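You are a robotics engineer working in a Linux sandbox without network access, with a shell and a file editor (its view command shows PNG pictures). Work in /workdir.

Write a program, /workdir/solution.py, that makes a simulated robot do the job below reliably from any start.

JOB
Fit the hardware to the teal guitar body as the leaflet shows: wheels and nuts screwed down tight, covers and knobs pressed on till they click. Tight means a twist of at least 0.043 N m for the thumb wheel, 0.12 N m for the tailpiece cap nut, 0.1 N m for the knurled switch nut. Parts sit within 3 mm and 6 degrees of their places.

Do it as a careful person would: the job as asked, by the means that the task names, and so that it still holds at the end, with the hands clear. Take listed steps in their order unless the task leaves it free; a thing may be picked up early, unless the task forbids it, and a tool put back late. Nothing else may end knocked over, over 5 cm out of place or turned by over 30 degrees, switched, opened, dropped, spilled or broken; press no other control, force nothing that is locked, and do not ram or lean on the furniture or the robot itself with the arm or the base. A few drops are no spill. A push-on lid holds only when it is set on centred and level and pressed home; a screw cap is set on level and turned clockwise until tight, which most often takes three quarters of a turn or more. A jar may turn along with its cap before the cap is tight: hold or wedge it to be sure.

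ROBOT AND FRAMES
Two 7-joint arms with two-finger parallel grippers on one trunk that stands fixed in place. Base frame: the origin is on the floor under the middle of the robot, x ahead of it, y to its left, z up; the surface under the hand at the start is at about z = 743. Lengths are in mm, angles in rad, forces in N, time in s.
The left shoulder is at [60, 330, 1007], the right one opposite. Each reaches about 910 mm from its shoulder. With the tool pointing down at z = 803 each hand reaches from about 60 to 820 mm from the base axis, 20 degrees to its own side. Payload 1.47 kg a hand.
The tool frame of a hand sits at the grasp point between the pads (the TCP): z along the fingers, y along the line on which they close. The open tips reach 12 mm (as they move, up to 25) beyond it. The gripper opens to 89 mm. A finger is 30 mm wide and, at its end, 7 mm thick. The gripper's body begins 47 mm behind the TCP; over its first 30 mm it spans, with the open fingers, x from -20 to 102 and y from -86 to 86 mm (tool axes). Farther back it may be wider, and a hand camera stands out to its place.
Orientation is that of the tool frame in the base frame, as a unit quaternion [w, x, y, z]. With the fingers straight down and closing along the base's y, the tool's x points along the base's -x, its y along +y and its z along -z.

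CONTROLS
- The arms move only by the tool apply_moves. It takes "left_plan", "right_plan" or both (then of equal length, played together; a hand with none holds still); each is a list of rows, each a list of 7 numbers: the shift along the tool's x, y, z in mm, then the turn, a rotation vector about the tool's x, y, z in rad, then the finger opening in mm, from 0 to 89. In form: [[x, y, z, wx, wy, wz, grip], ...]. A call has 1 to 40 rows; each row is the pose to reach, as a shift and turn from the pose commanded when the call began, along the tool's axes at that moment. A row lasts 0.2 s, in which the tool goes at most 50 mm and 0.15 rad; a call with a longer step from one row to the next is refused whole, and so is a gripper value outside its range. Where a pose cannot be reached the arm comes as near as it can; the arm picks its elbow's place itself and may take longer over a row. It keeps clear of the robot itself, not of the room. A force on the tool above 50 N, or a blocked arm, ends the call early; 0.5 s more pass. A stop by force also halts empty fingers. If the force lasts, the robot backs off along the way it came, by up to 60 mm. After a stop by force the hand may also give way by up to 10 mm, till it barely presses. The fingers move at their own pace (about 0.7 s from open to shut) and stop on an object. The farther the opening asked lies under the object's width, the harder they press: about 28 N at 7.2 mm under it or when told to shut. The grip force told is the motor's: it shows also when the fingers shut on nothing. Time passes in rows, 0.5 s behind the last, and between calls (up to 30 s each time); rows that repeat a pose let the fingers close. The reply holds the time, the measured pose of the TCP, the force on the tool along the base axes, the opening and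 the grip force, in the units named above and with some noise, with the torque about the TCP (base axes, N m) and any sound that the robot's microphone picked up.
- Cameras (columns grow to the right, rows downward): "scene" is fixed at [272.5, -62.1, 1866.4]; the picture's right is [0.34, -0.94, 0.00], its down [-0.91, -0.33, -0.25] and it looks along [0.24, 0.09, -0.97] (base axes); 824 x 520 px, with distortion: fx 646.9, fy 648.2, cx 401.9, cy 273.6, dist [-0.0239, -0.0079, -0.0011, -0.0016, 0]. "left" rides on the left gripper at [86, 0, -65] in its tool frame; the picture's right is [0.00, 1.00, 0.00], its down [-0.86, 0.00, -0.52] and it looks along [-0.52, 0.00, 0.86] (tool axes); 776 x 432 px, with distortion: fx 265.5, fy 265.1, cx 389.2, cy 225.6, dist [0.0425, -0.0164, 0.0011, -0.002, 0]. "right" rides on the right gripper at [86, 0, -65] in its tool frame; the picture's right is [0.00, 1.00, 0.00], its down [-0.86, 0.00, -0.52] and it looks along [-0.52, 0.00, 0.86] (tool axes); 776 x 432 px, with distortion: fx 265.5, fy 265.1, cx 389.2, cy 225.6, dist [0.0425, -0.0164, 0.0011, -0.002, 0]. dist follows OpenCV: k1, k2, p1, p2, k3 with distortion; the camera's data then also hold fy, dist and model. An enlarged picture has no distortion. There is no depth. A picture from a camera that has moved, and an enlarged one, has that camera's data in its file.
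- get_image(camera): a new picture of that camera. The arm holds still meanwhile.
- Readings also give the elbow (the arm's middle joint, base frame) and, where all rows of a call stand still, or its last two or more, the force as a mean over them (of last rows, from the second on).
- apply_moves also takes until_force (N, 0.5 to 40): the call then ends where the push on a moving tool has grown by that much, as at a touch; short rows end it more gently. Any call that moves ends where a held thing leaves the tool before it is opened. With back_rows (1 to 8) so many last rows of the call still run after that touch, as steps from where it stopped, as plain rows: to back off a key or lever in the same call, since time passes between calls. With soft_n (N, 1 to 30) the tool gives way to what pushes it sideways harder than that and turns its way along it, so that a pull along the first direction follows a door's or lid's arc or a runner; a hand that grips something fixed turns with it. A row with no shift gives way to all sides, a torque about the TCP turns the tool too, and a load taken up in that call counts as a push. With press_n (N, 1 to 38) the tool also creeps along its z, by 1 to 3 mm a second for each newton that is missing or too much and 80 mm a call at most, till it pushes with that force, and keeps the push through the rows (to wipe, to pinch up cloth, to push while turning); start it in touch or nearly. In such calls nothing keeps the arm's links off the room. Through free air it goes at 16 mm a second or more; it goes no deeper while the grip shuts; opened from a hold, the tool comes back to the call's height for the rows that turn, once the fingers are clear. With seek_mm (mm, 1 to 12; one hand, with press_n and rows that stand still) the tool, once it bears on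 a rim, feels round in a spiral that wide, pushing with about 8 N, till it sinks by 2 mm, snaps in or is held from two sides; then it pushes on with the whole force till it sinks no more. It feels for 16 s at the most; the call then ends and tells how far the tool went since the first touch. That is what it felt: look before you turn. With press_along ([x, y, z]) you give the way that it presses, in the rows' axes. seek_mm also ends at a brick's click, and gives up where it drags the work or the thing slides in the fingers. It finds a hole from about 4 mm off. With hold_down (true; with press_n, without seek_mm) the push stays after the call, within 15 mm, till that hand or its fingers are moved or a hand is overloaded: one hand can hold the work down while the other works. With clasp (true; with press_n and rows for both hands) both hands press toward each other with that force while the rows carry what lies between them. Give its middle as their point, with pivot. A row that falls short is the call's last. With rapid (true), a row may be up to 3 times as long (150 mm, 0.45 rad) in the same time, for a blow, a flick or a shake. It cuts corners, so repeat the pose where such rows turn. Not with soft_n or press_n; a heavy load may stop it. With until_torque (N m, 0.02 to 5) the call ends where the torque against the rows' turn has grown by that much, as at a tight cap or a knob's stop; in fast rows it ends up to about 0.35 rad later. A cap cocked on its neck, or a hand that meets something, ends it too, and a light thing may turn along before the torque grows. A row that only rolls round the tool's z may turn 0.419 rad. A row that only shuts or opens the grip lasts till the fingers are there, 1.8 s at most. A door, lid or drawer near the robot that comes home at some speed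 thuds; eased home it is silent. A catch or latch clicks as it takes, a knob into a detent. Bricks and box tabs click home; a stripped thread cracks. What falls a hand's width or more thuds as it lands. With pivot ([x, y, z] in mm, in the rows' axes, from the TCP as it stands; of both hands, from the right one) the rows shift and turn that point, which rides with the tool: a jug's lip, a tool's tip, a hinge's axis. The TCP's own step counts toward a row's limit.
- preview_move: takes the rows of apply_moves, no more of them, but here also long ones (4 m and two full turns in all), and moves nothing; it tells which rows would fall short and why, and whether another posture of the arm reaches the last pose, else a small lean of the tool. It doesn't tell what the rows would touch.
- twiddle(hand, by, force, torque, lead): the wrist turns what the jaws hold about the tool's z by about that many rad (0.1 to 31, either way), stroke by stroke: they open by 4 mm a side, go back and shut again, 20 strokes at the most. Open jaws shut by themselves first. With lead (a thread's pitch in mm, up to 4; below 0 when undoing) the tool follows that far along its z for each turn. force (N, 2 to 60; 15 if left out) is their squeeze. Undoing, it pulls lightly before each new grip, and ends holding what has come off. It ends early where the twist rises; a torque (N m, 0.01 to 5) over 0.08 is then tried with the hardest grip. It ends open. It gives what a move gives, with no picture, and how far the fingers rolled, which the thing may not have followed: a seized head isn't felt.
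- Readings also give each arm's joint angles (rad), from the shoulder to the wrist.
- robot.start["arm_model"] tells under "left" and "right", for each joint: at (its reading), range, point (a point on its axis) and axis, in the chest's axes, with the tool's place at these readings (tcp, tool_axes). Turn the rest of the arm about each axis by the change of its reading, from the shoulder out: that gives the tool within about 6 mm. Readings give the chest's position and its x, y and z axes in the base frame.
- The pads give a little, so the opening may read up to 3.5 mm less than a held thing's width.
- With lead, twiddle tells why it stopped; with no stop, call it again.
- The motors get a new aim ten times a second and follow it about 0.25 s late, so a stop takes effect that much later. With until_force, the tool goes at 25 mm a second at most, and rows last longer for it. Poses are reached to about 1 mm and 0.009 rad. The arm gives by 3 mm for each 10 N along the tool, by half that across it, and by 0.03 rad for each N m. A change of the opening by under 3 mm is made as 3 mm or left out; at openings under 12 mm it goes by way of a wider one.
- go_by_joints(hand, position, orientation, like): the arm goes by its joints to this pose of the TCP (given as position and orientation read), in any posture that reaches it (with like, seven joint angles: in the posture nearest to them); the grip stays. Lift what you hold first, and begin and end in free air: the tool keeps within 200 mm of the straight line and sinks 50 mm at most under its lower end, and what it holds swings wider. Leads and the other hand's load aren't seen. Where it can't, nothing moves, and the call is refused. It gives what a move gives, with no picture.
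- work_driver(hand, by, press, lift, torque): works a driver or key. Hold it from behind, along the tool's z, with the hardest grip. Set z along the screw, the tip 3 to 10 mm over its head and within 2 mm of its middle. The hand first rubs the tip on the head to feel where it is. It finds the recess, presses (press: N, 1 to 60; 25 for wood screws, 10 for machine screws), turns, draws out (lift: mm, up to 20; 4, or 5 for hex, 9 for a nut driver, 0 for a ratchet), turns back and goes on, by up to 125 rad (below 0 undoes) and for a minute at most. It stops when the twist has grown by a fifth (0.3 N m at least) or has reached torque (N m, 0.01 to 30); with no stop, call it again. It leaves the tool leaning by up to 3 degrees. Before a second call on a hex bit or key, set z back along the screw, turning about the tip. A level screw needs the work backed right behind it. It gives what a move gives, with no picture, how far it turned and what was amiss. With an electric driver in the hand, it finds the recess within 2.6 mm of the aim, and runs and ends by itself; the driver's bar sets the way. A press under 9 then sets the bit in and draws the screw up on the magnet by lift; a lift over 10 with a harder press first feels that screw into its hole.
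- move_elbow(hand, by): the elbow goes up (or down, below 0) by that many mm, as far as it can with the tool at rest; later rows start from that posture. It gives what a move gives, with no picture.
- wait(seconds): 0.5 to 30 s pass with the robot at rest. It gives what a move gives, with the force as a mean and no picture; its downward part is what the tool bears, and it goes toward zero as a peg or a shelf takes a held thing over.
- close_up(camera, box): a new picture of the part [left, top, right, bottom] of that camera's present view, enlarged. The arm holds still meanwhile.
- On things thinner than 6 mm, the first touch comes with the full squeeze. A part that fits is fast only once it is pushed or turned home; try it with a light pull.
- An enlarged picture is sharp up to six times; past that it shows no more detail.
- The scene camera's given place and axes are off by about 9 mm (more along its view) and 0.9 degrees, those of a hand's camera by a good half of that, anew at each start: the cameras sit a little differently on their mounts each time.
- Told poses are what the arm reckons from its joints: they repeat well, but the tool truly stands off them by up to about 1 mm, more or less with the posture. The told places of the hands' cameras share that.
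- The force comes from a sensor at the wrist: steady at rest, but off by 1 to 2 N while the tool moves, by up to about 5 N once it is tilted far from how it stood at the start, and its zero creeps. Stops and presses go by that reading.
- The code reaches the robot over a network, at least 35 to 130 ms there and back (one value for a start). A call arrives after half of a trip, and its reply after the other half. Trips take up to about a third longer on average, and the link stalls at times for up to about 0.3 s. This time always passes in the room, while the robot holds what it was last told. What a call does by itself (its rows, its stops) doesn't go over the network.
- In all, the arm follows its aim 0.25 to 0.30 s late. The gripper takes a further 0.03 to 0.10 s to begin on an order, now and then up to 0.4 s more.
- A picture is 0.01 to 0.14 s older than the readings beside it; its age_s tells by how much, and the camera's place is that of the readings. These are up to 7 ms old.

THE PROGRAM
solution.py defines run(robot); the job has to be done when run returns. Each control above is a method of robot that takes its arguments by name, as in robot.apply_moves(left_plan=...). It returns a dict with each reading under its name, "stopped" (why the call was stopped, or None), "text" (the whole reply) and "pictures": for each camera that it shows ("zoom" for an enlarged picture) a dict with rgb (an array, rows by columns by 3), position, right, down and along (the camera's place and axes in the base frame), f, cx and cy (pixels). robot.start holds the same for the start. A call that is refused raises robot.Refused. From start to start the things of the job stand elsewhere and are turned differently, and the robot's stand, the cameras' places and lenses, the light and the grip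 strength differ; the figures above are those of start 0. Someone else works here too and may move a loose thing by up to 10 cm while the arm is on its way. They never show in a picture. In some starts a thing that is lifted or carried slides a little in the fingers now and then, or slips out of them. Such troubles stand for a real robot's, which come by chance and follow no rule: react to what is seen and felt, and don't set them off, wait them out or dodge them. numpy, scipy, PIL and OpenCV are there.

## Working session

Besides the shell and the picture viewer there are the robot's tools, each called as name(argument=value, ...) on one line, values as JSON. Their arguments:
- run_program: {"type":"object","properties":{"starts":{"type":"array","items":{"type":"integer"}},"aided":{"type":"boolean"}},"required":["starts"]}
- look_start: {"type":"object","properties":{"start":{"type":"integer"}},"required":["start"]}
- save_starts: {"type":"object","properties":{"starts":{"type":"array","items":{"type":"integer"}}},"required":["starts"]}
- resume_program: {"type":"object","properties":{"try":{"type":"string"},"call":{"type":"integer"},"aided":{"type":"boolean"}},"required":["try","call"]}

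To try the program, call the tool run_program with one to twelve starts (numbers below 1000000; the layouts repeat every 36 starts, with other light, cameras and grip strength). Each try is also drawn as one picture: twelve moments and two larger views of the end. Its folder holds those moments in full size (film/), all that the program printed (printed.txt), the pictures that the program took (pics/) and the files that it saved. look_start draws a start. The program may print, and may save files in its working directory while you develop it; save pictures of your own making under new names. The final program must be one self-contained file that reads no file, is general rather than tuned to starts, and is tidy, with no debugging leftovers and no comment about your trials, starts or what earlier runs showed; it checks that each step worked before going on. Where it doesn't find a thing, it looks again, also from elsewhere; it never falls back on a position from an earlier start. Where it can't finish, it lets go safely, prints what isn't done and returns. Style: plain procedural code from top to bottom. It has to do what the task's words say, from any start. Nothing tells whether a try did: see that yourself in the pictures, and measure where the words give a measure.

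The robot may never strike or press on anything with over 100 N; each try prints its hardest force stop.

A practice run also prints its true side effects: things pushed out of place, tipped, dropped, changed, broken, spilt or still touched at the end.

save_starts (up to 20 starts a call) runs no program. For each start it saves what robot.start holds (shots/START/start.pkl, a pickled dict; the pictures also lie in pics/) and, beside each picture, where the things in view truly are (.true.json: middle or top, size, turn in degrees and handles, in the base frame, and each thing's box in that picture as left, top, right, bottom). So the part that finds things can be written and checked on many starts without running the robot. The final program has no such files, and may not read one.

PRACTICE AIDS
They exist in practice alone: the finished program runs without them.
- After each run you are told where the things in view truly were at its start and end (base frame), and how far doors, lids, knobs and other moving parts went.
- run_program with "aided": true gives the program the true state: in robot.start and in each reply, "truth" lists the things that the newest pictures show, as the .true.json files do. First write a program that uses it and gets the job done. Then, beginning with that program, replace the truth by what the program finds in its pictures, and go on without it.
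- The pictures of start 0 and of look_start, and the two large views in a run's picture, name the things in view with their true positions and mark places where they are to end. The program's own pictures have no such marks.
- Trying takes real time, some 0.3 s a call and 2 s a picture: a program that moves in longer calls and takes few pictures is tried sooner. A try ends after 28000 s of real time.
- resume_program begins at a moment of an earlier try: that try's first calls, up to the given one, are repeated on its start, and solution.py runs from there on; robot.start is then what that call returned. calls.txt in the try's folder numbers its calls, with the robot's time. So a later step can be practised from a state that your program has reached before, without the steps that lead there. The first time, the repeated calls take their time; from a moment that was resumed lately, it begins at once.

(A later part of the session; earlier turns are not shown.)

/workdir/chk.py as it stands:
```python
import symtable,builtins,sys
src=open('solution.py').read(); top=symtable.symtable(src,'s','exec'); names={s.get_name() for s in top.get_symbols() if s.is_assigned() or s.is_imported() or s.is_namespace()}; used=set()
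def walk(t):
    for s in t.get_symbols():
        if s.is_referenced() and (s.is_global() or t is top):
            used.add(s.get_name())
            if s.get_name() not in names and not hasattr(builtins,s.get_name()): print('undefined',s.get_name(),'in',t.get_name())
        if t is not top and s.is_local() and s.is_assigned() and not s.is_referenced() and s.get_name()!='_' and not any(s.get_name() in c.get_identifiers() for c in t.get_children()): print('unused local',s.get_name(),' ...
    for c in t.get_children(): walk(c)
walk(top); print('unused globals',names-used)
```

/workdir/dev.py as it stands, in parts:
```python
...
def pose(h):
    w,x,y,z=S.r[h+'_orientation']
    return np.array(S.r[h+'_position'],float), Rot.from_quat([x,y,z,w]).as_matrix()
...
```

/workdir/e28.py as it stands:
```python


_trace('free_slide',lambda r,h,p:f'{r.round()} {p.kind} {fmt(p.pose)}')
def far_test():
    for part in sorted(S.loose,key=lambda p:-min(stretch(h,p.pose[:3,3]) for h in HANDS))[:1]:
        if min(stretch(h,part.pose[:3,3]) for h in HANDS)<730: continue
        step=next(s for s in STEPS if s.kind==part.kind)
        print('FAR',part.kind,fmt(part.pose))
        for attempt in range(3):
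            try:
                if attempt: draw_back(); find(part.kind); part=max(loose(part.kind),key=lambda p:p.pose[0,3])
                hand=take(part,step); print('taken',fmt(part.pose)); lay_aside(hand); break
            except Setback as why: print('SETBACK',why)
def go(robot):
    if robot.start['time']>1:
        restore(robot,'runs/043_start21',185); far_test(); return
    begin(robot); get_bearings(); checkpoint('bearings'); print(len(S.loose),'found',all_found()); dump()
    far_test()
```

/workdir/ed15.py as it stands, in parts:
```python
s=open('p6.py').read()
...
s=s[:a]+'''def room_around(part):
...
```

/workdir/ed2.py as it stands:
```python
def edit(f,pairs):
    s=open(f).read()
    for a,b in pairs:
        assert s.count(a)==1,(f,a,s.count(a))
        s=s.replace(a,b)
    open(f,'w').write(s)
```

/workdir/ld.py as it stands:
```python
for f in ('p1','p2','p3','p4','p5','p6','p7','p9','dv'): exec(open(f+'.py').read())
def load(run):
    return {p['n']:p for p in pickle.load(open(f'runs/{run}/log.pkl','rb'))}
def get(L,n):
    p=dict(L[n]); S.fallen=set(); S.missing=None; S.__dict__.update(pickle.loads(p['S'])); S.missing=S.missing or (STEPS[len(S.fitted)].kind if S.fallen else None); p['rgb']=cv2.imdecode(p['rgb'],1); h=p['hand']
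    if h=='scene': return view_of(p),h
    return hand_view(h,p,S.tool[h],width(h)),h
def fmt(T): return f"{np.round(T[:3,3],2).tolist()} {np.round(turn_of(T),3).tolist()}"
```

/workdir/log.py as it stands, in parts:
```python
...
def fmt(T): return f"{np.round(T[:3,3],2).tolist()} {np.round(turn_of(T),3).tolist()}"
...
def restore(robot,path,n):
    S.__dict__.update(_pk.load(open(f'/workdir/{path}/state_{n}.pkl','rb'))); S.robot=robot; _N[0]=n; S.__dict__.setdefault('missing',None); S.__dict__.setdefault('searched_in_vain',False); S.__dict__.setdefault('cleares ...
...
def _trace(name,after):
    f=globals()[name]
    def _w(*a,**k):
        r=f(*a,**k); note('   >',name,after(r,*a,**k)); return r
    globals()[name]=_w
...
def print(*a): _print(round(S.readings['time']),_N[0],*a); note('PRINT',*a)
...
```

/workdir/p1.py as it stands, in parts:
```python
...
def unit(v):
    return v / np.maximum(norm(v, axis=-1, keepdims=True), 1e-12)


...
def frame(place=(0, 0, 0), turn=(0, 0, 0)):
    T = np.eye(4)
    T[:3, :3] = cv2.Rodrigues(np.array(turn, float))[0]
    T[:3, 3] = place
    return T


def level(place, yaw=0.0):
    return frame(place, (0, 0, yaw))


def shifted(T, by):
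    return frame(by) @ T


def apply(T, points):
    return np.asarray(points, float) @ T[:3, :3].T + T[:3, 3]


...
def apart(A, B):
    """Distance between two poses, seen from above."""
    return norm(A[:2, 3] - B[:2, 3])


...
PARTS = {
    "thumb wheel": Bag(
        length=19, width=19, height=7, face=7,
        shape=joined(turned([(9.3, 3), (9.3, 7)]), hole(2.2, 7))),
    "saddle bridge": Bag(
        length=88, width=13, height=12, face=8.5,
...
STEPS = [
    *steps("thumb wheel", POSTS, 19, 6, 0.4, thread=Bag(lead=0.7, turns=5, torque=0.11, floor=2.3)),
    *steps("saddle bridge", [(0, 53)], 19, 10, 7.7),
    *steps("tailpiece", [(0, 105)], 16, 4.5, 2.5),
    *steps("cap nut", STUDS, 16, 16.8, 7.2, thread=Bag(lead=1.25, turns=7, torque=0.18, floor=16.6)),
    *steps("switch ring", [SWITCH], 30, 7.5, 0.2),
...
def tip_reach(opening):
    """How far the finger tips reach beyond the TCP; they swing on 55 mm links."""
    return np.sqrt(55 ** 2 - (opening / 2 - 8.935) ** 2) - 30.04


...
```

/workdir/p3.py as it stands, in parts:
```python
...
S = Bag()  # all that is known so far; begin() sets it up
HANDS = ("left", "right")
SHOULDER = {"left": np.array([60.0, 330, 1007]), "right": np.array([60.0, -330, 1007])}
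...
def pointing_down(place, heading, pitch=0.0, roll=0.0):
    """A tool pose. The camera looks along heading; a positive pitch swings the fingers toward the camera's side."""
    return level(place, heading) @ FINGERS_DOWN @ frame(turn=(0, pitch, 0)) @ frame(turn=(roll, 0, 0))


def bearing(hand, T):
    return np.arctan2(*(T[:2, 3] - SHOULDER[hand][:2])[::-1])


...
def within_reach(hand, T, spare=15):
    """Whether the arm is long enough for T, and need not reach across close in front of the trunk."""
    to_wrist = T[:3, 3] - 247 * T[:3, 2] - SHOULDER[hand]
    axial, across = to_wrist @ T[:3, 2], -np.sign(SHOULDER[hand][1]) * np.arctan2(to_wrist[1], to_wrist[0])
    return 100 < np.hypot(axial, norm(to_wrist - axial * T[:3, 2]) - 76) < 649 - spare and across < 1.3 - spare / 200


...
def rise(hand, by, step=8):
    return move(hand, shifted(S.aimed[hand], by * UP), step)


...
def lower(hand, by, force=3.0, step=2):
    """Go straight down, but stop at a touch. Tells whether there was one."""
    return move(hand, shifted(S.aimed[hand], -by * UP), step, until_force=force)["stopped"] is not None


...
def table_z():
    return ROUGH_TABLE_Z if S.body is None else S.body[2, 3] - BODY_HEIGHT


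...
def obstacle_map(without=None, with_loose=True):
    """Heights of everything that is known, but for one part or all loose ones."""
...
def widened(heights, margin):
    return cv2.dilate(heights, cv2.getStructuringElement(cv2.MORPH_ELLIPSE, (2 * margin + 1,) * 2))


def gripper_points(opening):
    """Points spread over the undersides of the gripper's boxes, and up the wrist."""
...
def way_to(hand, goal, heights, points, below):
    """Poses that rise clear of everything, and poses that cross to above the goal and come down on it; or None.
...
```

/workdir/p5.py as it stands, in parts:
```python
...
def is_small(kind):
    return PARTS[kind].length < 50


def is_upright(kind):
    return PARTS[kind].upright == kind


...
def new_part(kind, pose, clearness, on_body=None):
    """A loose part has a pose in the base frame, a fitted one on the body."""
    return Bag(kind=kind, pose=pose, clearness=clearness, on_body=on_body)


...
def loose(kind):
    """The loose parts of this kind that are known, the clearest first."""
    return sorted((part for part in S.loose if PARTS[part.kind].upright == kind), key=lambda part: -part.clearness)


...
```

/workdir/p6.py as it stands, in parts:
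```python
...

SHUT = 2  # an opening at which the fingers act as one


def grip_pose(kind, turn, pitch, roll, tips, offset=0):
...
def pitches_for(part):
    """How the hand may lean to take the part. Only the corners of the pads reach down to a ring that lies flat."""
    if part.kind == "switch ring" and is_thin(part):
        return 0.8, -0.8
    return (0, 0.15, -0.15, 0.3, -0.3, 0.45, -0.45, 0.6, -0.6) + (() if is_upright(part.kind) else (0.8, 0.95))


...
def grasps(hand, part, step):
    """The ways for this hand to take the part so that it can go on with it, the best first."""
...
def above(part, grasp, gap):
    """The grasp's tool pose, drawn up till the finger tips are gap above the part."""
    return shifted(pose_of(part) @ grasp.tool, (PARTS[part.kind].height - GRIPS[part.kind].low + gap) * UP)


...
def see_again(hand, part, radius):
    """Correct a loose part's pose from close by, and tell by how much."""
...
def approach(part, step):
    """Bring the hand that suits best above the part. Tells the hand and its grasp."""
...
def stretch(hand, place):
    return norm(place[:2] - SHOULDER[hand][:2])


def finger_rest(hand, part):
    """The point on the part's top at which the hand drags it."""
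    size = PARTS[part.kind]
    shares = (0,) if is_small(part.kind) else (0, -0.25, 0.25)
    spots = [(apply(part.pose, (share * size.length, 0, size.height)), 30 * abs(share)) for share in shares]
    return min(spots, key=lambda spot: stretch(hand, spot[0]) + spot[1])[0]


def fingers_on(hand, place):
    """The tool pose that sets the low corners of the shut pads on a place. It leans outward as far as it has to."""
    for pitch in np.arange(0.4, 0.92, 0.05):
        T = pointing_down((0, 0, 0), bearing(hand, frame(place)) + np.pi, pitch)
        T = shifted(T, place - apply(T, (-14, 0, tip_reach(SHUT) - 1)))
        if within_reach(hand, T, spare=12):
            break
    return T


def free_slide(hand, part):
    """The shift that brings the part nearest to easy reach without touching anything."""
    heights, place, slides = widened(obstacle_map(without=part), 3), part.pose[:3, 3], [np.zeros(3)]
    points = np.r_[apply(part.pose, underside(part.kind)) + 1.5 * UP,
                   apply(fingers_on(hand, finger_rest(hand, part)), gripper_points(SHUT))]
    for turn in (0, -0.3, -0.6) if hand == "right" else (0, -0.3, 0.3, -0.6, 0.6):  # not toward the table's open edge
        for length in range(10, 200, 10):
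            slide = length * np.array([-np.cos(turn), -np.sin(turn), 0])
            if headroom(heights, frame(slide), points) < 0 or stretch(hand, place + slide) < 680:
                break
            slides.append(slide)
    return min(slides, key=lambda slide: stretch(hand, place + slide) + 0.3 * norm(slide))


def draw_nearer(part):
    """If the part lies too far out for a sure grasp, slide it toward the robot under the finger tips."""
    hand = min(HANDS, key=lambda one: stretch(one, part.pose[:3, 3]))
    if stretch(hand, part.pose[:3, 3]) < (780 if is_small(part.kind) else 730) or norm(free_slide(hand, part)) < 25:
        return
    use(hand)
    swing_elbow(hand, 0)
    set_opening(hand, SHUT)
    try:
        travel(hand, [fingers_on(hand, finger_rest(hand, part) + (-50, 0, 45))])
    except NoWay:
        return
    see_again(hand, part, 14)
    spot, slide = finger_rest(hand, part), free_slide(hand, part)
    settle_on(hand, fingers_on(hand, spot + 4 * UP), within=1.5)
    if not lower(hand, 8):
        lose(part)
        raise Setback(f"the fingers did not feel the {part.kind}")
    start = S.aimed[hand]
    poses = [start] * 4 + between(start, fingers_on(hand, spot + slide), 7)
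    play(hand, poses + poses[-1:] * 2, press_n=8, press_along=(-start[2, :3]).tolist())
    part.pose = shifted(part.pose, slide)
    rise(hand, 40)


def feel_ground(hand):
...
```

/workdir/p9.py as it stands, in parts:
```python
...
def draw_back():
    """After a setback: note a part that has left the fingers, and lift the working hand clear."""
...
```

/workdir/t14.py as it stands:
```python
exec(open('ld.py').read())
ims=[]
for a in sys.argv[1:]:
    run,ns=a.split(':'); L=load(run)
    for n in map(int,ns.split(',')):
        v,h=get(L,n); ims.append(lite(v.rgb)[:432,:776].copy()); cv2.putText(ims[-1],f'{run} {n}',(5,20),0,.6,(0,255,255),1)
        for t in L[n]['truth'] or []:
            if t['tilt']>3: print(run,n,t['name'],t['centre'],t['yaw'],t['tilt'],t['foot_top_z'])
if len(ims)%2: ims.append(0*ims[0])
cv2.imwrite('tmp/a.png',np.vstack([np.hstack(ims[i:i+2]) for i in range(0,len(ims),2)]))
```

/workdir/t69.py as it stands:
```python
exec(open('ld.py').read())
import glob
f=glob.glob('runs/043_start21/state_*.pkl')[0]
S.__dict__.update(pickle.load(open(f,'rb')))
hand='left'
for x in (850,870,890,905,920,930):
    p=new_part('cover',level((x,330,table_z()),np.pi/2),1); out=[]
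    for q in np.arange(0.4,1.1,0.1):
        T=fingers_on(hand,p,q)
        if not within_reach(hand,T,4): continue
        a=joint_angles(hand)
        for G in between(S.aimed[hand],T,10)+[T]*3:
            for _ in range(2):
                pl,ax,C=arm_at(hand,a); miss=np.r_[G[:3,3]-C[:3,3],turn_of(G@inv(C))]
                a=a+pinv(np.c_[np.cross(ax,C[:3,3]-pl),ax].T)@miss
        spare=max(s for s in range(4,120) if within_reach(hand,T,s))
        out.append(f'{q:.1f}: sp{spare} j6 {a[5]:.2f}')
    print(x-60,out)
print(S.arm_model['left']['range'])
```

```bash
cd /workdir && ./tr 045_start21 286 306 200 | grep -v "^ *> free" | cut -c1-150; cat > e29.py <<'EOF'


_trace('free_slide',lambda r,h,p:f'{r.round()} {p.kind} {fmt(p.pose)}')
_stretch=stretch
def go(robot):
    restore(robot,'runs/043_start21',185)
    for kind,x in (('black knob',400),('cap nut',447),('thumb wheel',645),('cap nut',797),('gold knob',714),('saddle bridge',515),('cover',673)):
        step=next(s for s in STEPS if s.kind==kind)
        part=min(loose(kind),key=lambda p:abs(p.pose[0,3]-x)); extra=790-min(_stretch(h,part.pose[:3,3]) for h in HANDS)
        globals()['stretch']=lambda h,p:_stretch(h,p)+extra
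        was=part.pose[:2,3].round()
        try:
            draw_nearer(part); now=part.pose[:2,3].round(); approach(part,step); print(kind,was,now,'off',round(see_again(min(HANDS,key=lambda h:S.tool[h][2,3]),part,14),1))
        except Setback as why: print('SETBACK',kind,was,why); draw_back()
EOF
./mk log.py e29.py
```

```text
286 346.3 l pause [489.9,165.1,1020.0] F [0.6,-0.3,0.2] w 1.2 
287 349.5 l travel [803.6,308.0,827.1] F [0.3,-0.2,0.6] w 1.2 
   > see_again cover change 0.48 clear 1.20 [870.06,296.97,740.76] [-0.001,0.0,2.692]
289 351.7 l settle_on [854.2,306.2,786.1] F [0.1,-0.2,0.5] w 1.2 
290 353.2 l lower [854.3,306.7,783.0] F [-0.1,-0.3,1.6] w 1.2 r4 TOUCH
291 359.7 l draw_nearer [724.9,395.2,782.3] F [1.8,-1.7,6.8] w 0.0 
292 360.8 l rise [722.1,397.8,799.9] F [-0.1,-0.4,0.4] w 2.1 r3 the held thing left the tool; the commanded pose is now the measured one
293 363.8 l travel [759.9,376.4,818.9] F [0.3,-0.5,0.4] w 57.3 
   > approach cover left cost 59 pitch -2.7139047333088596e-20 opening 47.2 [738.0,387.32,740.76] [-0.001,0.0,2.692]
   > see_again cover change 15.61 clear 1.20 [745.37,387.93,740.34] [0.0,0.0,2.883]
295 365.7 l travel [756.9,384.8,818.2] F [0.6,-0.5,0.2] w 57.3 
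   > approach cover left cost 34 pitch 6.717020451348497e-21 opening 47.2 [745.37,387.93,740.34] [0.0,0.0,2.883]
   > see_again cover change 10.17 clear 1.20 [755.16,385.38,740.38] [0.001,0.0,2.884]
297 367.7 l travel [755.0,386.1,818.9] F [0.6,-0.7,0.2] w 57.3 
   > approach cover left cost 10 pitch 7.570494475679741e-21 opening 47.2 [755.16,385.38,740.38] [0.001,0.0,2.884]
   > see_again cover change 0.27 clear 1.20 [754.98,385.55,740.47] [0.001,0.0,2.884]
299 369.3 l settle_on [755.3,385.6,782.9] F [0.5,-0.3,0.2] w 47.1 
   > see_again cover change 0.15 clear 1.20 [755.02,385.68,740.44] [0.002,-0.0,2.884]
301 370.6 l settle_on [755.2,385.4,780.5] F [0.6,-0.5,0.3] w 47.1 
302 372.4 l lower [755.1,385.3,768.8] F [0.5,-0.6,0.3] w 47.1 
303 373.4 l pause [755.1,385.4,768.8] F [0.6,-0.5,0.3] w 34.7 
304 374.5 l pause [755.1,385.4,768.8] F [0.5,-0.6,0.3] w 34.7 
305 375.9 l rise [754.9,385.2,789.2] F [0.5,-0.5,0.1] w 34.7 
PRINT taken [755.02,385.68,740.44] [0.002,-0.0,2.884]
306 381.1 l travel [640.0,45.1,823.9] F [0.5,-0.5,0.1] w 34.7 
```

resume_program(try="043_start21", call=185, aided=true)

```text
start 21: the program ran to its end; ended at 354 s after 61 calls; force stops 0; side effects: none; picture: runs/046_start21/film.png
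truly, at the start (base frame, mm): saddle bridge middle [515.0, 389.0, 746.0], turned -24.0 degrees; tailpiece middle [693.0, 263.0, 746.0], turned -1.0 degrees; switch ring middle [571.0, 287.0, 756.0], turned -90.0 degrees; soapbar pickup middle [431.0, -326.0, 751.0], turned -92.0 degrees; soapbar pickup middle [532.0, -346.0, 751.0], turned -157.0 degrees; knurled switch nut middle [571.0, 237.0, 756.0], turned -90.0 degrees; soapbar cover middle [911.0, 222.0, 747.0], turned -103.0 degrees; thumb wheel middle [343.0, 75.0, 743.0], turned 161.0 degrees; tailpiece cap nut middle [447.0, 357.0, 747.0], turned -84.0 degrees; soapbar cover middle [673.0, -344.0, 747.0], turned -138.0 degrees; thumb wheel middle [645.0, 223.0, 743.0], turned -70.0 degrees; tailpiece cap nut middle [797.0, 220.0, 747.0], turned -98.0 degrees; gold knob middle [714.0, 354.0, 747.0], turned -60.0 degrees; black knob middle [652.0, 318.0, 747.0], turned 179.0 degrees; gold knob middle [581.0, 362.0, 747.0], turned -155.0 degrees; black knob middle [400.0, 222.0, 747.0], turned -100.0 degrees
truly, at the end (base frame, mm): saddle bridge middle [515.0, 389.0, 746.0], turned -24.0 degrees; tailpiece middle [693.0, 263.0, 746.0], turned -1.0 degrees; switch ring middle [571.0, 287.0, 756.0], turned -90.0 degrees; soapbar pickup middle [431.0, -326.0, 751.0], turned -92.0 degrees; soapbar pickup middle [532.0, -346.0, 751.0], turned -157.0 degrees; knurled switch nut middle [571.0, 237.0, 756.0], turned -90.0 degrees; soapbar cover middle [911.0, 222.0, 747.0], turned -103.0 degrees; thumb wheel middle [343.0, 75.0, 743.0], turned 161.0 degrees; tailpiece cap nut middle [447.0, 357.0, 747.0], turned -84.0 degrees; soapbar cover middle [610.0, -346.0, 747.0], turned -137.0 degrees; thumb wheel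 middle [643.0, 223.0, 743.0], turned -71.0 degrees; tailpiece cap nut middle [794.0, 218.0, 747.0], turned -107.0 degrees; gold knob middle [675.0, 354.0, 747.0], turned -60.0 degrees; black knob middle [652.0, 318.0, 747.0], turned 179.0 degrees; gold knob middle [581.0, 362.0, 747.0], turned -155.0 degrees; black knob middle [355.0, 295.0, 747.0], turned -107.0 degrees
250 191 SETBACK black knob [398. 221.] the black knob is not where it was
262 196 cap nut [445. 356.] [445. 356.] off 2.5
280 207 SETBACK thumb wheel [644. 222.] the thumb wheel is not where it was
300 218 SETBACK cap nut [798. 220.] the cap nut is not where it was
320 229 SETBACK gold knob [714. 354.] the gold knob is not where it was
329 234 saddle bridge [513. 390.] [513. 390.] off 2.5
354 246 cover [ 672. -343.] [ 593. -344.] off 12.4
```

```bash
cd /workdir && ./tr 046_start21 186 246 200 | grep -v "swing_elbow\|pause\|travel\|approach" | cut -c1-170; grep -n "draw_nearer" runs/043_start22/trace.txt runs/043_start31/trace.txt | cut -c1-260; sed -i 's/for x in (850,870,890,905,920,930):/for x in (720,740,760,780,800):/; s/T=fingers_on(hand,p,q)/T=pointing_down((0,0,0),np.pi,q); T=shifted(T,apply(p.pose,14*UP)-apply(T,(-14,0,23.4)))/; s/np.arange(0.4,1.1,0.1)/(0.5,0.55,0.6,0.65)/; s/{q:.1f}/{q:.2f}/' t69.py; python t69.py
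```

```text
PRINT SETBACK black knob [398. 221.] the black knob is not where it was
   > free_slide [-110.   -0.    0.] cap nut [444.66,356.01,739.59] [0.0,0.0,0.0]
   > see_again cap nut change 2.46 clear 1.00 [446.93,356.54,740.37] [-0.0,0.0,-0.0]
PRINT cap nut [445. 356.] [445. 356.] off 2.5
   > free_slide [-38.  12.   0.] thumb wheel [644.01,222.49,739.69] [0.0,0.0,0.0]
   > see_again thumb wheel change 1.36 clear 0.75 [645.14,222.91,740.31] [0.0,-0.0,0.0]
   > free_slide [-38.  12.   0.] thumb wheel [645.14,222.91,740.31] [0.0,-0.0,0.0]
202 271.4 l settle_on [648.3,222.2,777.9] F [-0.1,-0.6,0.4] w 1.6 
203 272.6 l lower [648.5,221.9,775.6] F [0.1,-0.6,0.4] w 1.6 r3 TOUCH
204 275.7 l draw_nearer [613.8,233.1,768.9] F [3.9,-1.2,6.2] w 2.1 
205 277.3 l rise [611.0,233.8,803.1] F [0.1,-0.5,0.2] w 2.1 
PRINT SETBACK thumb wheel [644. 222.] the thumb wheel is not where it was
   > free_slide [-83.  56.   0.] cap nut [797.57,220.36,740.35] [0.0,-0.0,0.0]
   > see_again cap nut change 0.56 clear 1.00 [797.07,220.29,740.58] [-0.0,0.0,-0.0]
   > free_slide [-83.  56.   0.] cap nut [797.07,220.29,740.58] [-0.0,0.0,-0.0]
213 289.9 l settle_on [800.5,219.6,785.9] F [-0.1,-0.5,0.4] w 2.1 
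214 291.2 l lower [800.6,219.5,783.7] F [0.0,-0.3,1.0] w 2.1 r4 TOUCH
215 296.0 l draw_nearer [723.1,274.7,769.0] F [4.6,-2.0,8.0] w 1.6 
216 297.6 l rise [718.3,276.5,799.6] F [0.0,-0.4,0.4] w 2.1 
PRINT SETBACK cap nut [798. 220.] the cap nut is not where it was
   > free_slide [-100.   -0.    0.] gold knob [714.29,353.83,740.34] [0.0,-0.0,0.0]
   > see_again gold knob change 0.73 clear 1.00 [713.6,353.8,740.55] [0.0,0.0,0.0]
   > free_slide [-100.   -0.    0.] gold knob [713.6,353.8,740.55] [0.0,0.0,0.0]
224 309.8 l settle_on [717.3,354.3,785.9] F [-0.2,-0.5,0.5] w 2.1 
225 311.1 l lower [717.3,354.3,782.7] F [-0.2,-0.4,1.3] w 1.2 r4 TOUCH
226 316.0 l draw_nearer [621.1,354.1,768.7] F [3.4,-0.4,7.0] w 2.1 
227 317.6 l rise [617.3,353.6,802.9] F [0.1,-0.5,0.2] w 2.1 
PRINT SETBACK gold knob [714. 354.] the gold knob is not where it was
   > free_slide [-140.   96.    0.] saddle bridge [512.78,389.52,739.51] [0.0,0.001,1.156]
   > see_again saddle bridge change 2.49 clear 0.93 [514.87,389.25,740.66] [-0.001,0.001,1.154]
PRINT saddle bridge [513. 390.] [513. 390.] off 2.5
   > free_slide [-80.  -0.   0.] cover [672.08,-343.48,739.56] [-0.0,0.001,2.308]
   > see_again cover change 1.15 clear 0.99 [672.91,-344.03,740.09] [-0.0,0.0,2.308]
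   > free_slide [-80.  -0.   0.] cover [672.91,-344.03,740.09] [-0.0,0.0,2.308]
241 343.1 r settle_on [662.5,-328.3,785.0] F [-0.2,-0.1,0.1] w 3.2 
242 344.5 r lower [662.7,-328.5,782.4] F [-0.2,-0.3,1.1] w 1.2 r4 TOUCH
243 349.3 r draw_nearer [584.9,-327.6,782.0] F [-0.5,0.5,8.2] w 0.0 
244 350.4 r rise [582.2,-327.4,799.8] F [0.0,-0.3,0.1] w 2.1 r4 the held thing left the tool; the commanded pose is now the measured one
   > see_again cover change 12.43 clear 0.99 [603.3,-338.52,739.96] [0.0,-0.0,2.323]
PRINT cover [ 672. -343.] [ 593. -344.] off 12.4
runs/043_start22/trace.txt:48:165 230.6 apply_m l travel<draw_nearer<take<far_test [869.9, 266.1, 818.6] F [0.3, 0.3, 0.4] M [-0.01, 0.07, -0.01] w 59.7 hd 3.06 j3/7 0.04 0.028 gap 107 
runs/043_start22/trace.txt:49:166 close_up left see_again<draw_nearer<take<far_test
runs/043_start22/trace.txt:52:167 232.5 apply_m l settle_on<draw_nearer<take<far_test [869.6, 265.2, 781.9] F [0.2, 0.3, 0.3] M [-0.02, 0.05, -0.01] w 1.3 hd 3.06 j3/7 0.026 0.037 gap 109 
runs/043_start22/trace.txt:53:168 234.1 apply_m l lower<draw_nearer<take<far_test [870.0, 265.0, 780.0] F [1.0, 0.7, 0.9] M [-0.06, 0.09, -0.04] w 1.3 hd 3.06 j3/7 0.026 0.037 gap 109 stopped in row 4 (left hand): TOUCH
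runs/043_start22/trace.txt:54:169 239.3 apply_m l draw_nearer<take<far_test [743.9, 265.7, 780.2] F [3.3, 0.6, 7.7] M [-0.04, 0.0, 0.0] w 1.3 hd 3.07 j3/7 -0.026 0.086 gap 115 
runs/043_start22/trace.txt:55:170 241.0 apply_m l rise<draw_nearer<take<far_test [739.8, 265.0, 812.6] F [0.7, 0.2, 0.3] M [-0.02, 0.11, -0.01] w 1.3 hd 3.06 j3/7 -0.017 0.082 gap 112 
runs/043_start31/trace.txt:48:178 239.3 apply_m l travel<draw_nearer<take<far_test [822.3, 309.4, 821.5] F [0.1, 0.3, 0.4] M [-0.04, 0.08, -0.02] w 59.5 hd 3.12 j3/7 -0.031 -0.042 gap 146 
runs/043_start31/trace.txt:49:179 close_up left see_again<draw_nearer<take<far_test
runs/043_start31/trace.txt:52:180 241.3 apply_m l settle_on<draw_nearer<take<far_test [822.8, 309.9, 784.9] F [-0.1, 0.0, 0.1] M [-0.01, 0.03, 0.01] w 1.0 hd 3.12 j3/7 -0.026 -0.045 gap 145 
runs/043_start31/trace.txt:53:181 242.5 apply_m l lower<draw_nearer<take<far_test [822.0, 309.8, 782.8] F [-0.1, 0.3, 0.1] M [-0.05, 0.04, -0.02] w 1.0 hd 3.12 j3/7 -0.026 -0.045 gap 145 stopped in row 3 (left hand): TOUCH
runs/043_start31/trace.txt:54:182 246.4 apply_m l draw_nearer<take<far_test [746.8, 309.3, 782.3] F [2.6, 0.0, 8.0] M [-0.03, -0.01, -0.01] w 0.0 hd 3.12 j3/7 -0.009 -0.054 gap 144 
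runs/043_start31/trace.txt:55:183 247.5 apply_m l rise<draw_nearer<take<far_test [742.5, 310.5, 800.8] F [-0.2, 0.2, 0.5] M [-0.05, 0.05, -0.02] w 2.1 hd 3.12 j3/7 -0.016 -0.052 gap 144 stopped in row 4 (left hand): the held thing left the tool; the commanded 
660 ['0.50: sp119 j6 0.08', '0.55: sp119 j6 -0.01', '0.60: sp119 j6 -0.10', '0.65: sp119 j6 -0.18']
680 ['0.50: sp119 j6 0.13', '0.55: sp119 j6 0.04', '0.60: sp119 j6 -0.05', '0.65: sp119 j6 -0.14']
700 ['0.50: sp119 j6 0.17', '0.55: sp119 j6 0.08', '0.60: sp119 j6 -0.01', '0.65: sp119 j6 -0.10']
720 ['0.50: sp111 j6 0.22', '0.55: sp119 j6 0.13', '0.60: sp119 j6 0.04', '0.65: sp119 j6 -0.05']
740 ['0.50: sp91 j6 0.28', '0.55: sp100 j6 0.18', '0.60: sp108 j6 0.09', '0.65: sp116 j6 0.00']
[[-3.05433, 3.05433], [-2.02458, 2.05949], [-3.05433, 3.05433], [-0.05236, 3.15905], [-3.05433, 3.05433], [-1.65806, 3.10669], [-3.05433, 3.05433]]
```

```bash
cd /workdir && python - <<'EOF'
from ed2 import edit
edit('p6.py',[
('''def fingers_on(hand, place):
    """The tool pose that sets the low corners of the shut pads on a place. It leans outward as far as it has to."""
    for pitch in np.arange(0.4, 0.92, 0.05):
''','''def fingers_on(hand, place, least_pitch=0.6):
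    """The tool pose, leaning outward, that sets the low corners of the shut pads on a place.

    With less pitch it is not the pads that touch but the slippery ends of the fingers.
    """
    for pitch in np.arange(least_pitch, 0.92, 0.05):
'''),
("stretch(hand, place + slide) < 680:","stretch(hand, place + slide) < 690:"),
("finger_rest(hand, part) + (-50, 0, 45))])","finger_rest(hand, part) + (-50, 0, 45), least_pitch=0.4)])"),
])
s=open('e29.py').read()
s=s.replace("(('black knob',400),('cap nut',447),('thumb wheel',645),('cap nut',797),('gold knob',714),('saddle bridge',515),('cover',673))","(('black knob',400),('cap nut',797),('gold knob',714),('thumb wheel',645),('tailpiece',693),('cover',673),('cover',911))")
s=s.replace("extra=790-min(_stretch(h,part.pose[:3,3]) for h in HANDS)","extra=max(0,790-min(_stretch(h,part.pose[:3,3]) for h in HANDS))")
open('e29.py','w').write(s)
EOF
./mk log.py e29.py
```

```text
(no output)
```

resume_program(try="043_start21", call=185, aided=true)

```text
start 21: the program ran to its end; ended at 408 s after 84 calls; force stops 0; side effects: none; picture: runs/047_start21/film.png
truly, at the start (base frame, mm): saddle bridge middle [515.0, 389.0, 746.0], turned -24.0 degrees; tailpiece middle [693.0, 263.0, 746.0], turned -1.0 degrees; switch ring middle [571.0, 287.0, 756.0], turned -90.0 degrees; soapbar pickup middle [431.0, -326.0, 751.0], turned -92.0 degrees; soapbar pickup middle [532.0, -346.0, 751.0], turned -157.0 degrees; knurled switch nut middle [571.0, 237.0, 756.0], turned -90.0 degrees; soapbar cover middle [911.0, 222.0, 747.0], turned -103.0 degrees; thumb wheel middle [343.0, 75.0, 743.0], turned 161.0 degrees; tailpiece cap nut middle [447.0, 357.0, 747.0], turned -84.0 degrees; soapbar cover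 middle [673.0, -344.0, 747.0], turned -138.0 degrees; thumb wheel middle [645.0, 223.0, 743.0], turned -70.0 degrees; tailpiece cap nut middle [797.0, 220.0, 747.0], turned -98.0 degrees; gold knob middle [714.0, 354.0, 747.0], turned -60.0 degrees; black knob middle [652.0, 318.0, 747.0], turned 179.0 degrees; gold knob middle [581.0, 362.0, 747.0], turned -155.0 degrees; black knob middle [400.0, 222.0, 747.0], turned -100.0 degrees
truly, at the end (base frame, mm): saddle bridge middle [515.0, 389.0, 746.0], turned -24.0 degrees; tailpiece middle [663.0, 238.0, 746.0], turned -7.0 degrees; switch ring middle [571.0, 287.0, 756.0], turned -90.0 degrees; soapbar pickup middle [431.0, -326.0, 751.0], turned -92.0 degrees; soapbar pickup middle [532.0, -346.0, 751.0], turned -157.0 degrees; knurled switch nut middle [571.0, 237.0, 756.0], turned -90.0 degrees; soapbar cover middle [760.0, 216.0, 747.0], turned -110.0 degrees; thumb wheel middle [343.0, 75.0, 743.0], turned 161.0 degrees; tailpiece cap nut middle [447.0, 357.0, 747.0], turned -84.0 degrees; soapbar cover middle [597.0, -344.0, 747.0], turned -138.0 degrees; thumb wheel middle [643.0, 224.0, 743.0], turned -71.0 degrees; tailpiece cap nut middle [713.0, 242.0, 747.0], turned -109.0 degrees; gold knob middle [684.0, 360.0, 747.0], turned -59.0 degrees; black knob middle [652.0, 318.0, 747.0], turned 179.0 degrees; gold knob middle [581.0, 362.0, 747.0], turned -155.0 degrees; black knob middle [355.0, 295.0, 747.0], turned -107.0 degrees
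250 191 SETBACK black knob [398. 221.] the black knob is not where it was
271 202 SETBACK cap nut [798. 220.] the cap nut is not where it was
297 215 SETBACK gold knob [714. 354.] the gold knob is not where it was
321 228 SETBACK thumb wheel [644. 222.] the thumb wheel is not where it was
346 241 tailpiece [692. 263.] [660. 240.] off 8.6
375 255 cover [ 672. -343.] [ 593. -344.] off 4.1
408 269 SETBACK cover [912. 222.] the cover is not where it was
```

```bash
cd /workdir && ./tr 047_start21 186 270 200 | grep -v "swing_elbow\|pause\|travel\|approach" | cut -c1-150 | uniq; grep "l draw_nearer\|r draw_nearer" runs/047_start21/trace.txt | grep apply | sed 's/.*j3/j3/' | cut -c1-60; python t14.py 047_start21:196,202,215,228,269
```

```text
PRINT SETBACK black knob [398. 221.] the black knob is not where it was
   > free_slide [-83.  56.   0.] cap nut [797.57,220.36,740.35] [0.0,-0.0,0.0]
   > see_again cap nut change 0.57 clear 1.00 [797.05,220.36,740.57] [0.0,-0.0,0.0]
   > free_slide [-83.  56.   0.] cap nut [797.05,220.36,740.57] [0.0,-0.0,0.0]
197 263.3 l settle_on [795.1,221.1,786.6] F [0.0,-0.1,0.4] w 2.8 
198 264.7 l lower [795.0,221.0,783.8] F [0.2,-0.4,0.9] w 0.0 r4 TOUCH
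199 267.2 l draw_nearer [777.4,233.0,784.9] F [0.1,-0.3,0.4] w 2.1 r10 the held thing left the tool; the commanded pose is now the measured one
200 268.8 l rise [776.5,232.8,823.5] F [-0.2,-0.2,0.1] w 2.1 
PRINT SETBACK cap nut [798. 220.] the cap nut is not where it was
   > free_slide [-100.   -0.    0.] gold knob [714.29,353.83,740.34] [0.0,-0.0,0.0]
   > see_again gold knob change 0.46 clear 1.00 [713.96,353.64,740.57] [0.0,0.0,-0.0]
   > free_slide [-96.  30.   0.] gold knob [713.96,353.64,740.57] [0.0,0.0,-0.0]
208 281.4 l settle_on [712.0,352.8,785.5] F [-0.1,-0.4,0.7] w 2.1 
209 282.8 l lower [712.7,353.4,783.3] F [-0.2,-0.4,1.0] w 2.1 r4 TOUCH
210 287.6 l draw_nearer [621.2,382.2,768.9] F [3.7,-1.9,7.8] w 2.1 
211 289.3 l rise [616.9,383.0,802.3] F [-0.3,-0.3,0.4] w 2.1 
212 292.4 l rise [616.4,383.3,1019.3] F [-0.2,-0.5,0.6] w 2.1 
PRINT SETBACK gold knob [714. 354.] the gold knob is not where it was
   > free_slide [-38.  12.   0.] thumb wheel [644.01,222.49,739.69] [0.0,0.0,0.0]
   > see_again thumb wheel change 1.23 clear 0.73 [645.04,222.68,740.33] [0.0,-0.0,0.0]
   > free_slide [-38.  12.   0.] thumb wheel [645.04,222.68,740.33] [0.0,-0.0,0.0]
221 307.1 l settle_on [643.4,222.9,777.7] F [-0.1,-0.3,0.5] w 2.1 
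222 308.3 l lower [643.1,222.9,776.0] F [-0.2,-0.2,0.8] w 2.1 r3 TOUCH
223 311.4 l draw_nearer [608.6,234.0,769.0] F [2.2,-1.2,7.8] w 2.1 
224 313.0 l rise [605.7,234.9,802.9] F [0.0,-0.3,0.4] w 2.1 
225 316.2 l rise [604.8,234.6,1020.2] F [-0.1,-0.4,0.1] w 2.1 
PRINT SETBACK thumb wheel [644. 222.] the thumb wheel is not where it was
   > free_slide [-33. -23.   0.] tailpiece [691.71,262.86,739.22] [-0.002,0.002,1.55]
   > see_again tailpiece change 2.06 clear 0.93 [693.43,262.6,739.92] [-0.0,-0.0,1.547]
   > free_slide [-33. -23.   0.] tailpiece [693.43,262.6,739.92] [-0.0,-0.0,1.547]
234 330.2 l settle_on [691.2,263.2,783.3] F [-0.1,-0.4,0.4] w 2.1 
235 331.7 l lower [691.4,263.2,780.9] F [0.0,-0.3,0.5] w 2.1 r4 TOUCH
236 335.4 l draw_nearer [662.6,241.0,780.4] F [1.1,0.0,8.3] w 0.0 
237 336.3 l rise [658.9,240.7,792.8] F [0.0,-0.3,0.5] w 2.1 r3 the held thing left the tool; the commanded pose is now the measured one
238 339.6 l rise [658.4,240.4,1019.9] F [-0.1,-0.1,0.6] w 2.1 
   > see_again tailpiece change 8.64 clear 0.93 [662.96,237.87,740.22] [0.006,0.007,1.444]
PRINT tailpiece [692. 263.] [660. 240.] off 8.6
   > free_slide [-80.  -0.   0.] cover [672.08,-343.48,739.56] [-0.0,0.001,2.308]
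   > see_again cover change 1.22 clear 0.99 [673.0,-343.81,740.24] [-0.0,0.0,2.307]
   > free_slide [-80.  -0.   0.] cover [673.0,-343.81,740.24] [-0.0,0.0,2.307]
248 359.7 r settle_on [656.7,-327.8,784.6] F [-0.2,0.0,0.5] w 2.3 
249 361.0 r lower [657.6,-328.3,782.4] F [0.1,-0.2,0.7] w 0.7 r4 TOUCH
250 365.2 r draw_nearer [579.8,-327.7,781.8] F [2.0,0.4,7.9] w 0.0 
251 366.6 r rise [577.2,-327.9,799.5] F [0.1,0.0,0.2] w 2.1 r3 the held thing left the tool; the commanded pose is now the measured one
252 370.1 r rise [577.1,-327.9,1019.5] F [-0.2,-0.2,0.2] w 2.1 
   > see_again cover change 4.12 clear 0.99 [596.84,-344.6,740.25] [0.002,-0.001,2.303]
PRINT cover [ 672. -343.] [ 593. -344.] off 4.1
   > free_slide [-170.   -0.    0.] cover [911.9,221.79,740.49] [-0.003,0.0,2.908]
   > see_again cover change 0.50 clear 1.00 [911.52,221.85,740.51] [-0.0,0.0,2.905]
   > free_slide [-170.   -0.    0.] cover [911.52,221.85,740.51] [-0.0,0.0,2.905]
262 389.6 l settle_on [889.1,227.8,785.8] F [-0.1,-0.3,0.5] w 2.1 
263 391.1 l lower [889.5,227.7,782.8] F [0.3,-0.2,1.2] w 0.0 r4 TOUCH
264 398.5 l draw_nearer [722.2,227.1,782.8] F [1.6,0.5,8.9] w 0.0 
265 399.7 l rise [718.6,226.2,799.7] F [-0.3,-0.4,0.2] w 2.1 r4 the held thing left the tool; the commanded pose is now the measured one
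266 402.9 l rise [718.6,226.3,1019.7] F [0.1,-0.3,0.3] w 2.1 
PRINT SETBACK cover [912. 222.] the cover is not where it was
j3/7 0.012 0.056 gap 117 stopped in row 10 (left hand): the 
j3/7 0.03 -0.052 gap 67 
j3/7 -0.038 0.07 gap 121 
j3/7 -0.031 0.101 gap 117 
j3/7 0.124 -0.138 gap 83 
j3/7 -0.012 -0.061 gap 127 
```

```bash
cd /workdir && python - <<'EOF'
from ed2 import edit
edit('p6.py',[("least_pitch=0.6)","least_pitch=0.8)"),
("""    part.pose = shifted(part.pose, slide)
    rise(hand, 40)
""","""    rise(hand, 40)
    part.pose = shifted(part.pose, (apply(S.tool[hand], PAD_CORNER) - spot) * (1, 1, 0))
"""),
("apply(T, (-14, 0, tip_reach(SHUT) - 1))","apply(T, PAD_CORNER)"),
("""SHUT = 2  # an opening at which the fingers act as one
""","""SHUT = 2  # an opening at which the fingers act as one
PAD_CORNER = (-14, 0, tip_reach(SHUT) - 1)
"""),
])
EOF
./mk log.py e29.py
```

```text
(no output)
```

resume_program(try="043_start21", call=185, aided=true)

```text
start 21: the program ran to its end; ended at 392 s after 75 calls; force stops 0; side effects: none; picture: runs/048_start21/film.png
truly, at the start (base frame, mm): saddle bridge middle [515.0, 389.0, 746.0], turned -24.0 degrees; tailpiece middle [693.0, 263.0, 746.0], turned -1.0 degrees; switch ring middle [571.0, 287.0, 756.0], turned -90.0 degrees; soapbar pickup middle [431.0, -326.0, 751.0], turned -92.0 degrees; soapbar pickup middle [532.0, -346.0, 751.0], turned -157.0 degrees; knurled switch nut middle [571.0, 237.0, 756.0], turned -90.0 degrees; soapbar cover middle [911.0, 222.0, 747.0], turned -103.0 degrees; thumb wheel middle [343.0, 75.0, 743.0], turned 161.0 degrees; tailpiece cap nut middle [447.0, 357.0, 747.0], turned -84.0 degrees; soapbar cover middle [673.0, -344.0, 747.0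], turned -138.0 degrees; thumb wheel middle [645.0, 223.0, 743.0], turned -70.0 degrees; tailpiece cap nut middle [797.0, 220.0, 747.0], turned -98.0 degrees; gold knob middle [714.0, 354.0, 747.0], turned -60.0 degrees; black knob middle [652.0, 318.0, 747.0], turned 179.0 degrees; gold knob middle [581.0, 362.0, 747.0], turned -155.0 degrees; black knob middle [400.0, 222.0, 747.0], turned -100.0 degrees
truly, at the end (base frame, mm): saddle bridge middle [515.0, 389.0, 746.0], turned -24.0 degrees; tailpiece middle [693.0, 263.0, 746.0], turned -1.0 degrees; switch ring middle [571.0, 287.0, 756.0], turned -90.0 degrees; soapbar pickup middle [431.0, -326.0, 751.0], turned -92.0 degrees; soapbar pickup middle [532.0, -346.0, 751.0], turned -157.0 degrees; knurled switch nut middle [571.0, 237.0, 756.0], turned -90.0 degrees; soapbar cover middle [777.0, 215.0, 747.0], turned -111.0 degrees; thumb wheel middle [343.0, 75.0, 743.0], turned 161.0 degrees; tailpiece cap nut middle [447.0, 357.0, 747.0], turned -84.0 degrees; soapbar cover middle [595.0, -343.0, 747.0], turned -138.0 degrees; thumb wheel middle [646.0, 223.0, 743.0], turned -70.0 degrees; tailpiece cap nut middle [725.0, 243.0, 747.0], turned -111.0 degrees; gold knob middle [664.0, 369.0, 747.0], turned -58.0 degrees; black knob middle [652.0, 318.0, 747.0], turned 179.0 degrees; gold knob middle [581.0, 362.0, 747.0], turned -155.0 degrees; black knob middle [355.0, 295.0, 747.0], turned -107.0 degrees
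250 191 SETBACK black knob [398. 221.] the black knob is not where it was
279 204 SETBACK cap nut [798. 220.] the cap nut is not where it was
305 217 SETBACK gold knob [714. 354.] the gold knob is not where it was
327 230 thumb wheel [644. 222.] [644. 223.] off 1.4
330 232 tailpiece [692. 263.] [692. 263.] off 2.3
360 246 cover [ 672. -343.] [ 594. -344.] off 1.8
391 260 SETBACK cover [912. 222.] the cover is not where it was
```

```bash
cd /workdir && R=$(ls -d runs/*_start21 | tail -1); R=${R#runs/}; ./tr $R 186 290 200 | grep -v "swing_elbow\|pause\|travel\|approach\|free_slide" | cut -c1-130 | uniq; grep "l draw_nearer\|r draw_nearer" runs/$R/trace.txt | grep apply | sed 's/.*j3/j3/' | cut -c1-60
```

```text
PRINT SETBACK black knob [398. 221.] the black knob is not where it was
   > see_again cap nut change 0.65 clear 1.00 [796.97,220.37,740.57] [-0.0,-0.0,0.0]
197 262.9 l settle_on [790.2,222.0,785.4] F [-0.3,-0.4,0.6] w 2.8 
198 264.4 l lower [790.7,221.7,783.1] F [0.0,-0.1,1.0] w 2.8 r4 TOUCH
199 269.3 l draw_nearer [711.9,275.8,768.2] F [2.2,-2.0,9.1] w 2.1 
200 270.9 l rise [707.1,277.0,799.3] F [-0.3,-0.3,0.3] w 2.3 
201 274.3 l rise [707.7,276.5,1020.9] F [-0.2,-0.2,0.3] w 2.3 
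PRINT SETBACK cap nut [798. 220.] the cap nut is not where it was
   > see_again gold knob change 0.70 clear 1.00 [713.62,353.9,740.51] [0.0,0.0,0.0]
210 289.2 l settle_on [706.4,353.5,785.2] F [-0.3,-0.2,0.7] w 2.8 
211 290.8 l lower [707.9,353.5,782.3] F [-0.4,-0.4,0.8] w 1.2 r4 TOUCH
212 295.6 l draw_nearer [611.3,382.9,768.1] F [-1.9,-0.4,4.3] w 2.1 
213 297.2 l rise [610.9,382.5,806.2] F [-0.4,-0.1,0.5] w 2.1 
214 300.3 l rise [611.0,383.3,1018.5] F [-0.2,-0.4,0.6] w 2.1 
PRINT SETBACK gold knob [714. 354.] the gold knob is not where it was
   > see_again thumb wheel change 1.23 clear 0.73 [645.05,222.72,740.31] [0.0,-0.0,-0.0]
223 315.1 l settle_on [638.0,223.6,777.7] F [-0.3,-0.1,0.3] w 2.8 
224 316.4 l lower [637.7,223.5,775.1] F [-0.2,-0.2,0.6] w 0.0 r4 TOUCH
225 317.2 l draw_nearer [637.6,223.6,775.3] F [-0.5,-0.3,1.4] w 1.2 r1 the held thing left the tool; the commanded pose is now the
226 318.8 l rise [636.9,224.0,814.7] F [-0.2,-0.3,0.4] w 2.1 
227 321.9 l rise [636.9,223.1,1020.5] F [-0.2,0.0,0.2] w 2.1 
   > see_again thumb wheel change 1.42 clear 0.91 [645.21,222.48,740.38] [-0.0,0.0,-0.0]
PRINT thumb wheel [644. 222.] [644. 223.] off 1.4
   > see_again tailpiece change 2.35 clear 0.95 [693.36,262.72,740.19] [0.0,-0.0,1.542]
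PRINT tailpiece [692. 263.] [692. 263.] off 2.3
   > see_again cover change 1.21 clear 0.99 [672.93,-344.05,740.18] [-0.0,0.0,2.308]
239 344.0 r settle_on [651.9,-328.3,784.9] F [-0.3,0.4,0.1] w 2.3 
240 345.4 r lower [651.9,-328.1,781.6] F [0.3,0.2,1.6] w 0.0 r4 TOUCH
241 349.6 r draw_nearer [574.9,-327.5,781.0] F [1.8,0.2,7.7] w 0.0 
242 350.7 r rise [572.1,-328.0,796.4] F [-0.2,0.0,-0.2] w 2.1 r3 the held thing left the tool; the commanded pose is now the measu
243 354.1 r rise [571.7,-328.3,1020.6] F [0.0,0.0,0.3] w 2.1 
   > see_again cover change 1.81 clear 0.99 [595.17,-343.17,740.43] [0.003,-0.001,2.308]
PRINT cover [ 672. -343.] [ 594. -344.] off 1.8
   > see_again cover change 0.76 clear 1.00 [911.22,221.86,740.48] [-0.0,0.0,2.907]
253 373.7 l settle_on [883.4,227.4,784.9] F [-0.2,0.0,0.6] w 2.1 
254 375.2 l lower [883.8,227.0,782.3] F [0.3,-0.2,1.5] w 0.0 r4 TOUCH
255 381.6 l draw_nearer [725.2,230.7,780.6] F [-2.3,2.8,8.6] w 0.0 
256 382.7 l rise [723.3,227.4,792.9] F [0.1,0.0,0.4] w 2.1 r3 the held thing left the tool; the commanded pose is now the measured
257 386.0 l rise [723.2,227.2,1020.4] F [-0.1,-0.3,0.3] w 2.1 
PRINT SETBACK cover [912. 222.] the cover is not where it was
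j3/7 -0.047 0.079 gap 110 
j3/7 -0.024 0.031 gap 69 
j3/7 -0.086 0.086 gap 136 stopped in row 1 (left hand): the 
j3/7 0.155 -0.113 gap 79 
j3/7 0.066 -0.122 gap 117 
```

```bash
cd /workdir && python - <<'EOF'
s=open('p6.py').read()
a=s.index('def finger_rest(hand, part):'); b=s.index('def free_slide(')
s=s[:a]+'''def finger_rest(hand, part):
    """Where the fingers press on a long part to drag it: behind its middle line, as they creep on its top."""
    size = PARTS[part.kind]
    x, y, _ = unit(apply(inv(part.pose), SHOULDER[hand]) * (1, 1, 0))
    return apply(part.pose, (x * size.length / 8, -y * size.width / 4, size.height))


def fingers_on(hand, place, least_pitch=0.6):
    """The tool pose that sets the low corners of the shut pads on a place, leaning outward as far as it has to."""
    for pitch in np.arange(least_pitch, 0.92, 0.05):
        T = pointing_down((0, 0, 0), bearing(hand, frame(place)) + np.pi, pitch)
        T = shifted(T, place - apply(T, PAD_CORNER))
        if within_reach(hand, T, spare=12):
            break
    return T


'''+s[b:]
open('p6.py','w').write(s)
from ed2 import edit
edit('p6.py',[
('''    """If the part lies too far out for a sure grasp, slide it toward the robot under the finger tips."""''',
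 '''    """If a long part lies too far out for a sure grasp, slide it toward the robot under the finger tips."""'''),
("    if stretch(hand, part.pose[:3, 3]) < (780 if is_small(part.kind) else 730) or norm(free_slide(hand, part)) < 25:",
 "    if is_small(part.kind) or stretch(hand, part.pose[:3, 3]) < 730 or norm(free_slide(hand, part)) < 25:"),
("if not lower(hand, 8):","if not lower(hand, 10):"),
("(apply(S.tool[hand], PAD_CORNER) - spot) * (1, 1, 0))","0.95 * (apply(S.tool[hand], PAD_CORNER) - spot) * (1, 1, 0))"),
("0.6, -0.6) + (() if is_upright(part.kind) else (0.8, 0.95))","0.6, -0.6) + ((0.75,) if is_upright(part.kind) else (0.8, 0.95))"),
])
s=open('e28.py').read()
s=s.replace("[:1]:","[:2]:").replace("<730: continue","<730 or is_small(part.kind): continue")
s=s.replace("part=max(loose(part.kind),key=lambda p:p.pose[0,3])","part=min(loose(part.kind),key=lambda p:apart(p.pose,part.pose))")
s=s.replace("    far_test()\n","    far_test()\n") 
open('e28.py','w').write(s)
EOF
awk 'length>120' p?.py; grep -n "0.75,)" p6.py; cat > t68.py <<'EOF'
exec(open('ld.py').read())
S.__dict__.update(pickle.load(open('runs/043_start21/state_185.pkl','rb')))
hand='left'
for kind in ('cap nut','thumb wheel','gold knob'):
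  for x in (820,850,880,900,915):
    p=new_part(kind,level((x,300,table_z()),0),1); S.loose=[p]
    step=next(s for s in STEPS if s.kind==kind)
    G=grasps(hand,p,step)
    H=widened(obstacle_map(),10)
    print(kind,x-60,[(round(g.cost),round(g.pitch,2),way_to(hand,above(p,g,40),H,gripper_points(40),50) is not None) for g in G[:3]])
EOF
python t68.py
```

```text
76:    return (0, 0.15, -0.15, 0.3, -0.3, 0.45, -0.45, 0.6, -0.6) + ((0.75,) if is_upright(part.kind) else (0.8, 0.95))
cap nut 760 [(46, np.float64(0.3), True), (46, np.float64(0.3), True), (47, np.float64(0.3), True)]
cap nut 790 [(68, np.float64(0.45), True), (68, np.float64(0.45), True), (69, np.float64(0.45), True)]
cap nut 820 [(91, np.float64(0.6), True), (92, np.float64(0.6), True), (93, np.float64(0.6), True)]
cap nut 840 [(119, np.float64(0.75), True), (120, np.float64(0.75), True), (121, np.float64(0.75), True)]
cap nut 855 [(120, np.float64(0.75), True), (121, np.float64(0.75), True)]
thumb wheel 760 [(52, np.float64(0.3), True), (52, np.float64(0.3), True), (53, np.float64(0.3), True)]
thumb wheel 790 [(78, np.float64(0.45), True), (78, np.float64(0.45), True), (79, np.float64(0.45), True)]
thumb wheel 820 [(104, np.float64(0.6), True), (105, np.float64(0.6), True), (106, np.float64(0.6), True)]
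thumb wheel 840 []
thumb wheel 855 []
gold knob 760 [(46, np.float64(0.3), True), (46, np.float64(0.3), True), (47, np.float64(0.3), True)]
gold knob 790 [(68, np.float64(0.45), True), (68, np.float64(0.45), True), (69, np.float64(0.45), True)]
gold knob 820 [(91, np.float64(0.6), True), (92, np.float64(0.6), True), (93, np.float64(0.6), True)]
gold knob 840 [(119, np.float64(0.75), True), (120, np.float64(0.75), True), (121, np.float64(0.75), True)]
gold knob 855 [(120, np.float64(0.75), True), (121, np.float64(0.75), True)]
```

```bash
cd /workdir && ./mk log.py e28.py && python chk.py | grep undefined
```

```text
(no output)
```

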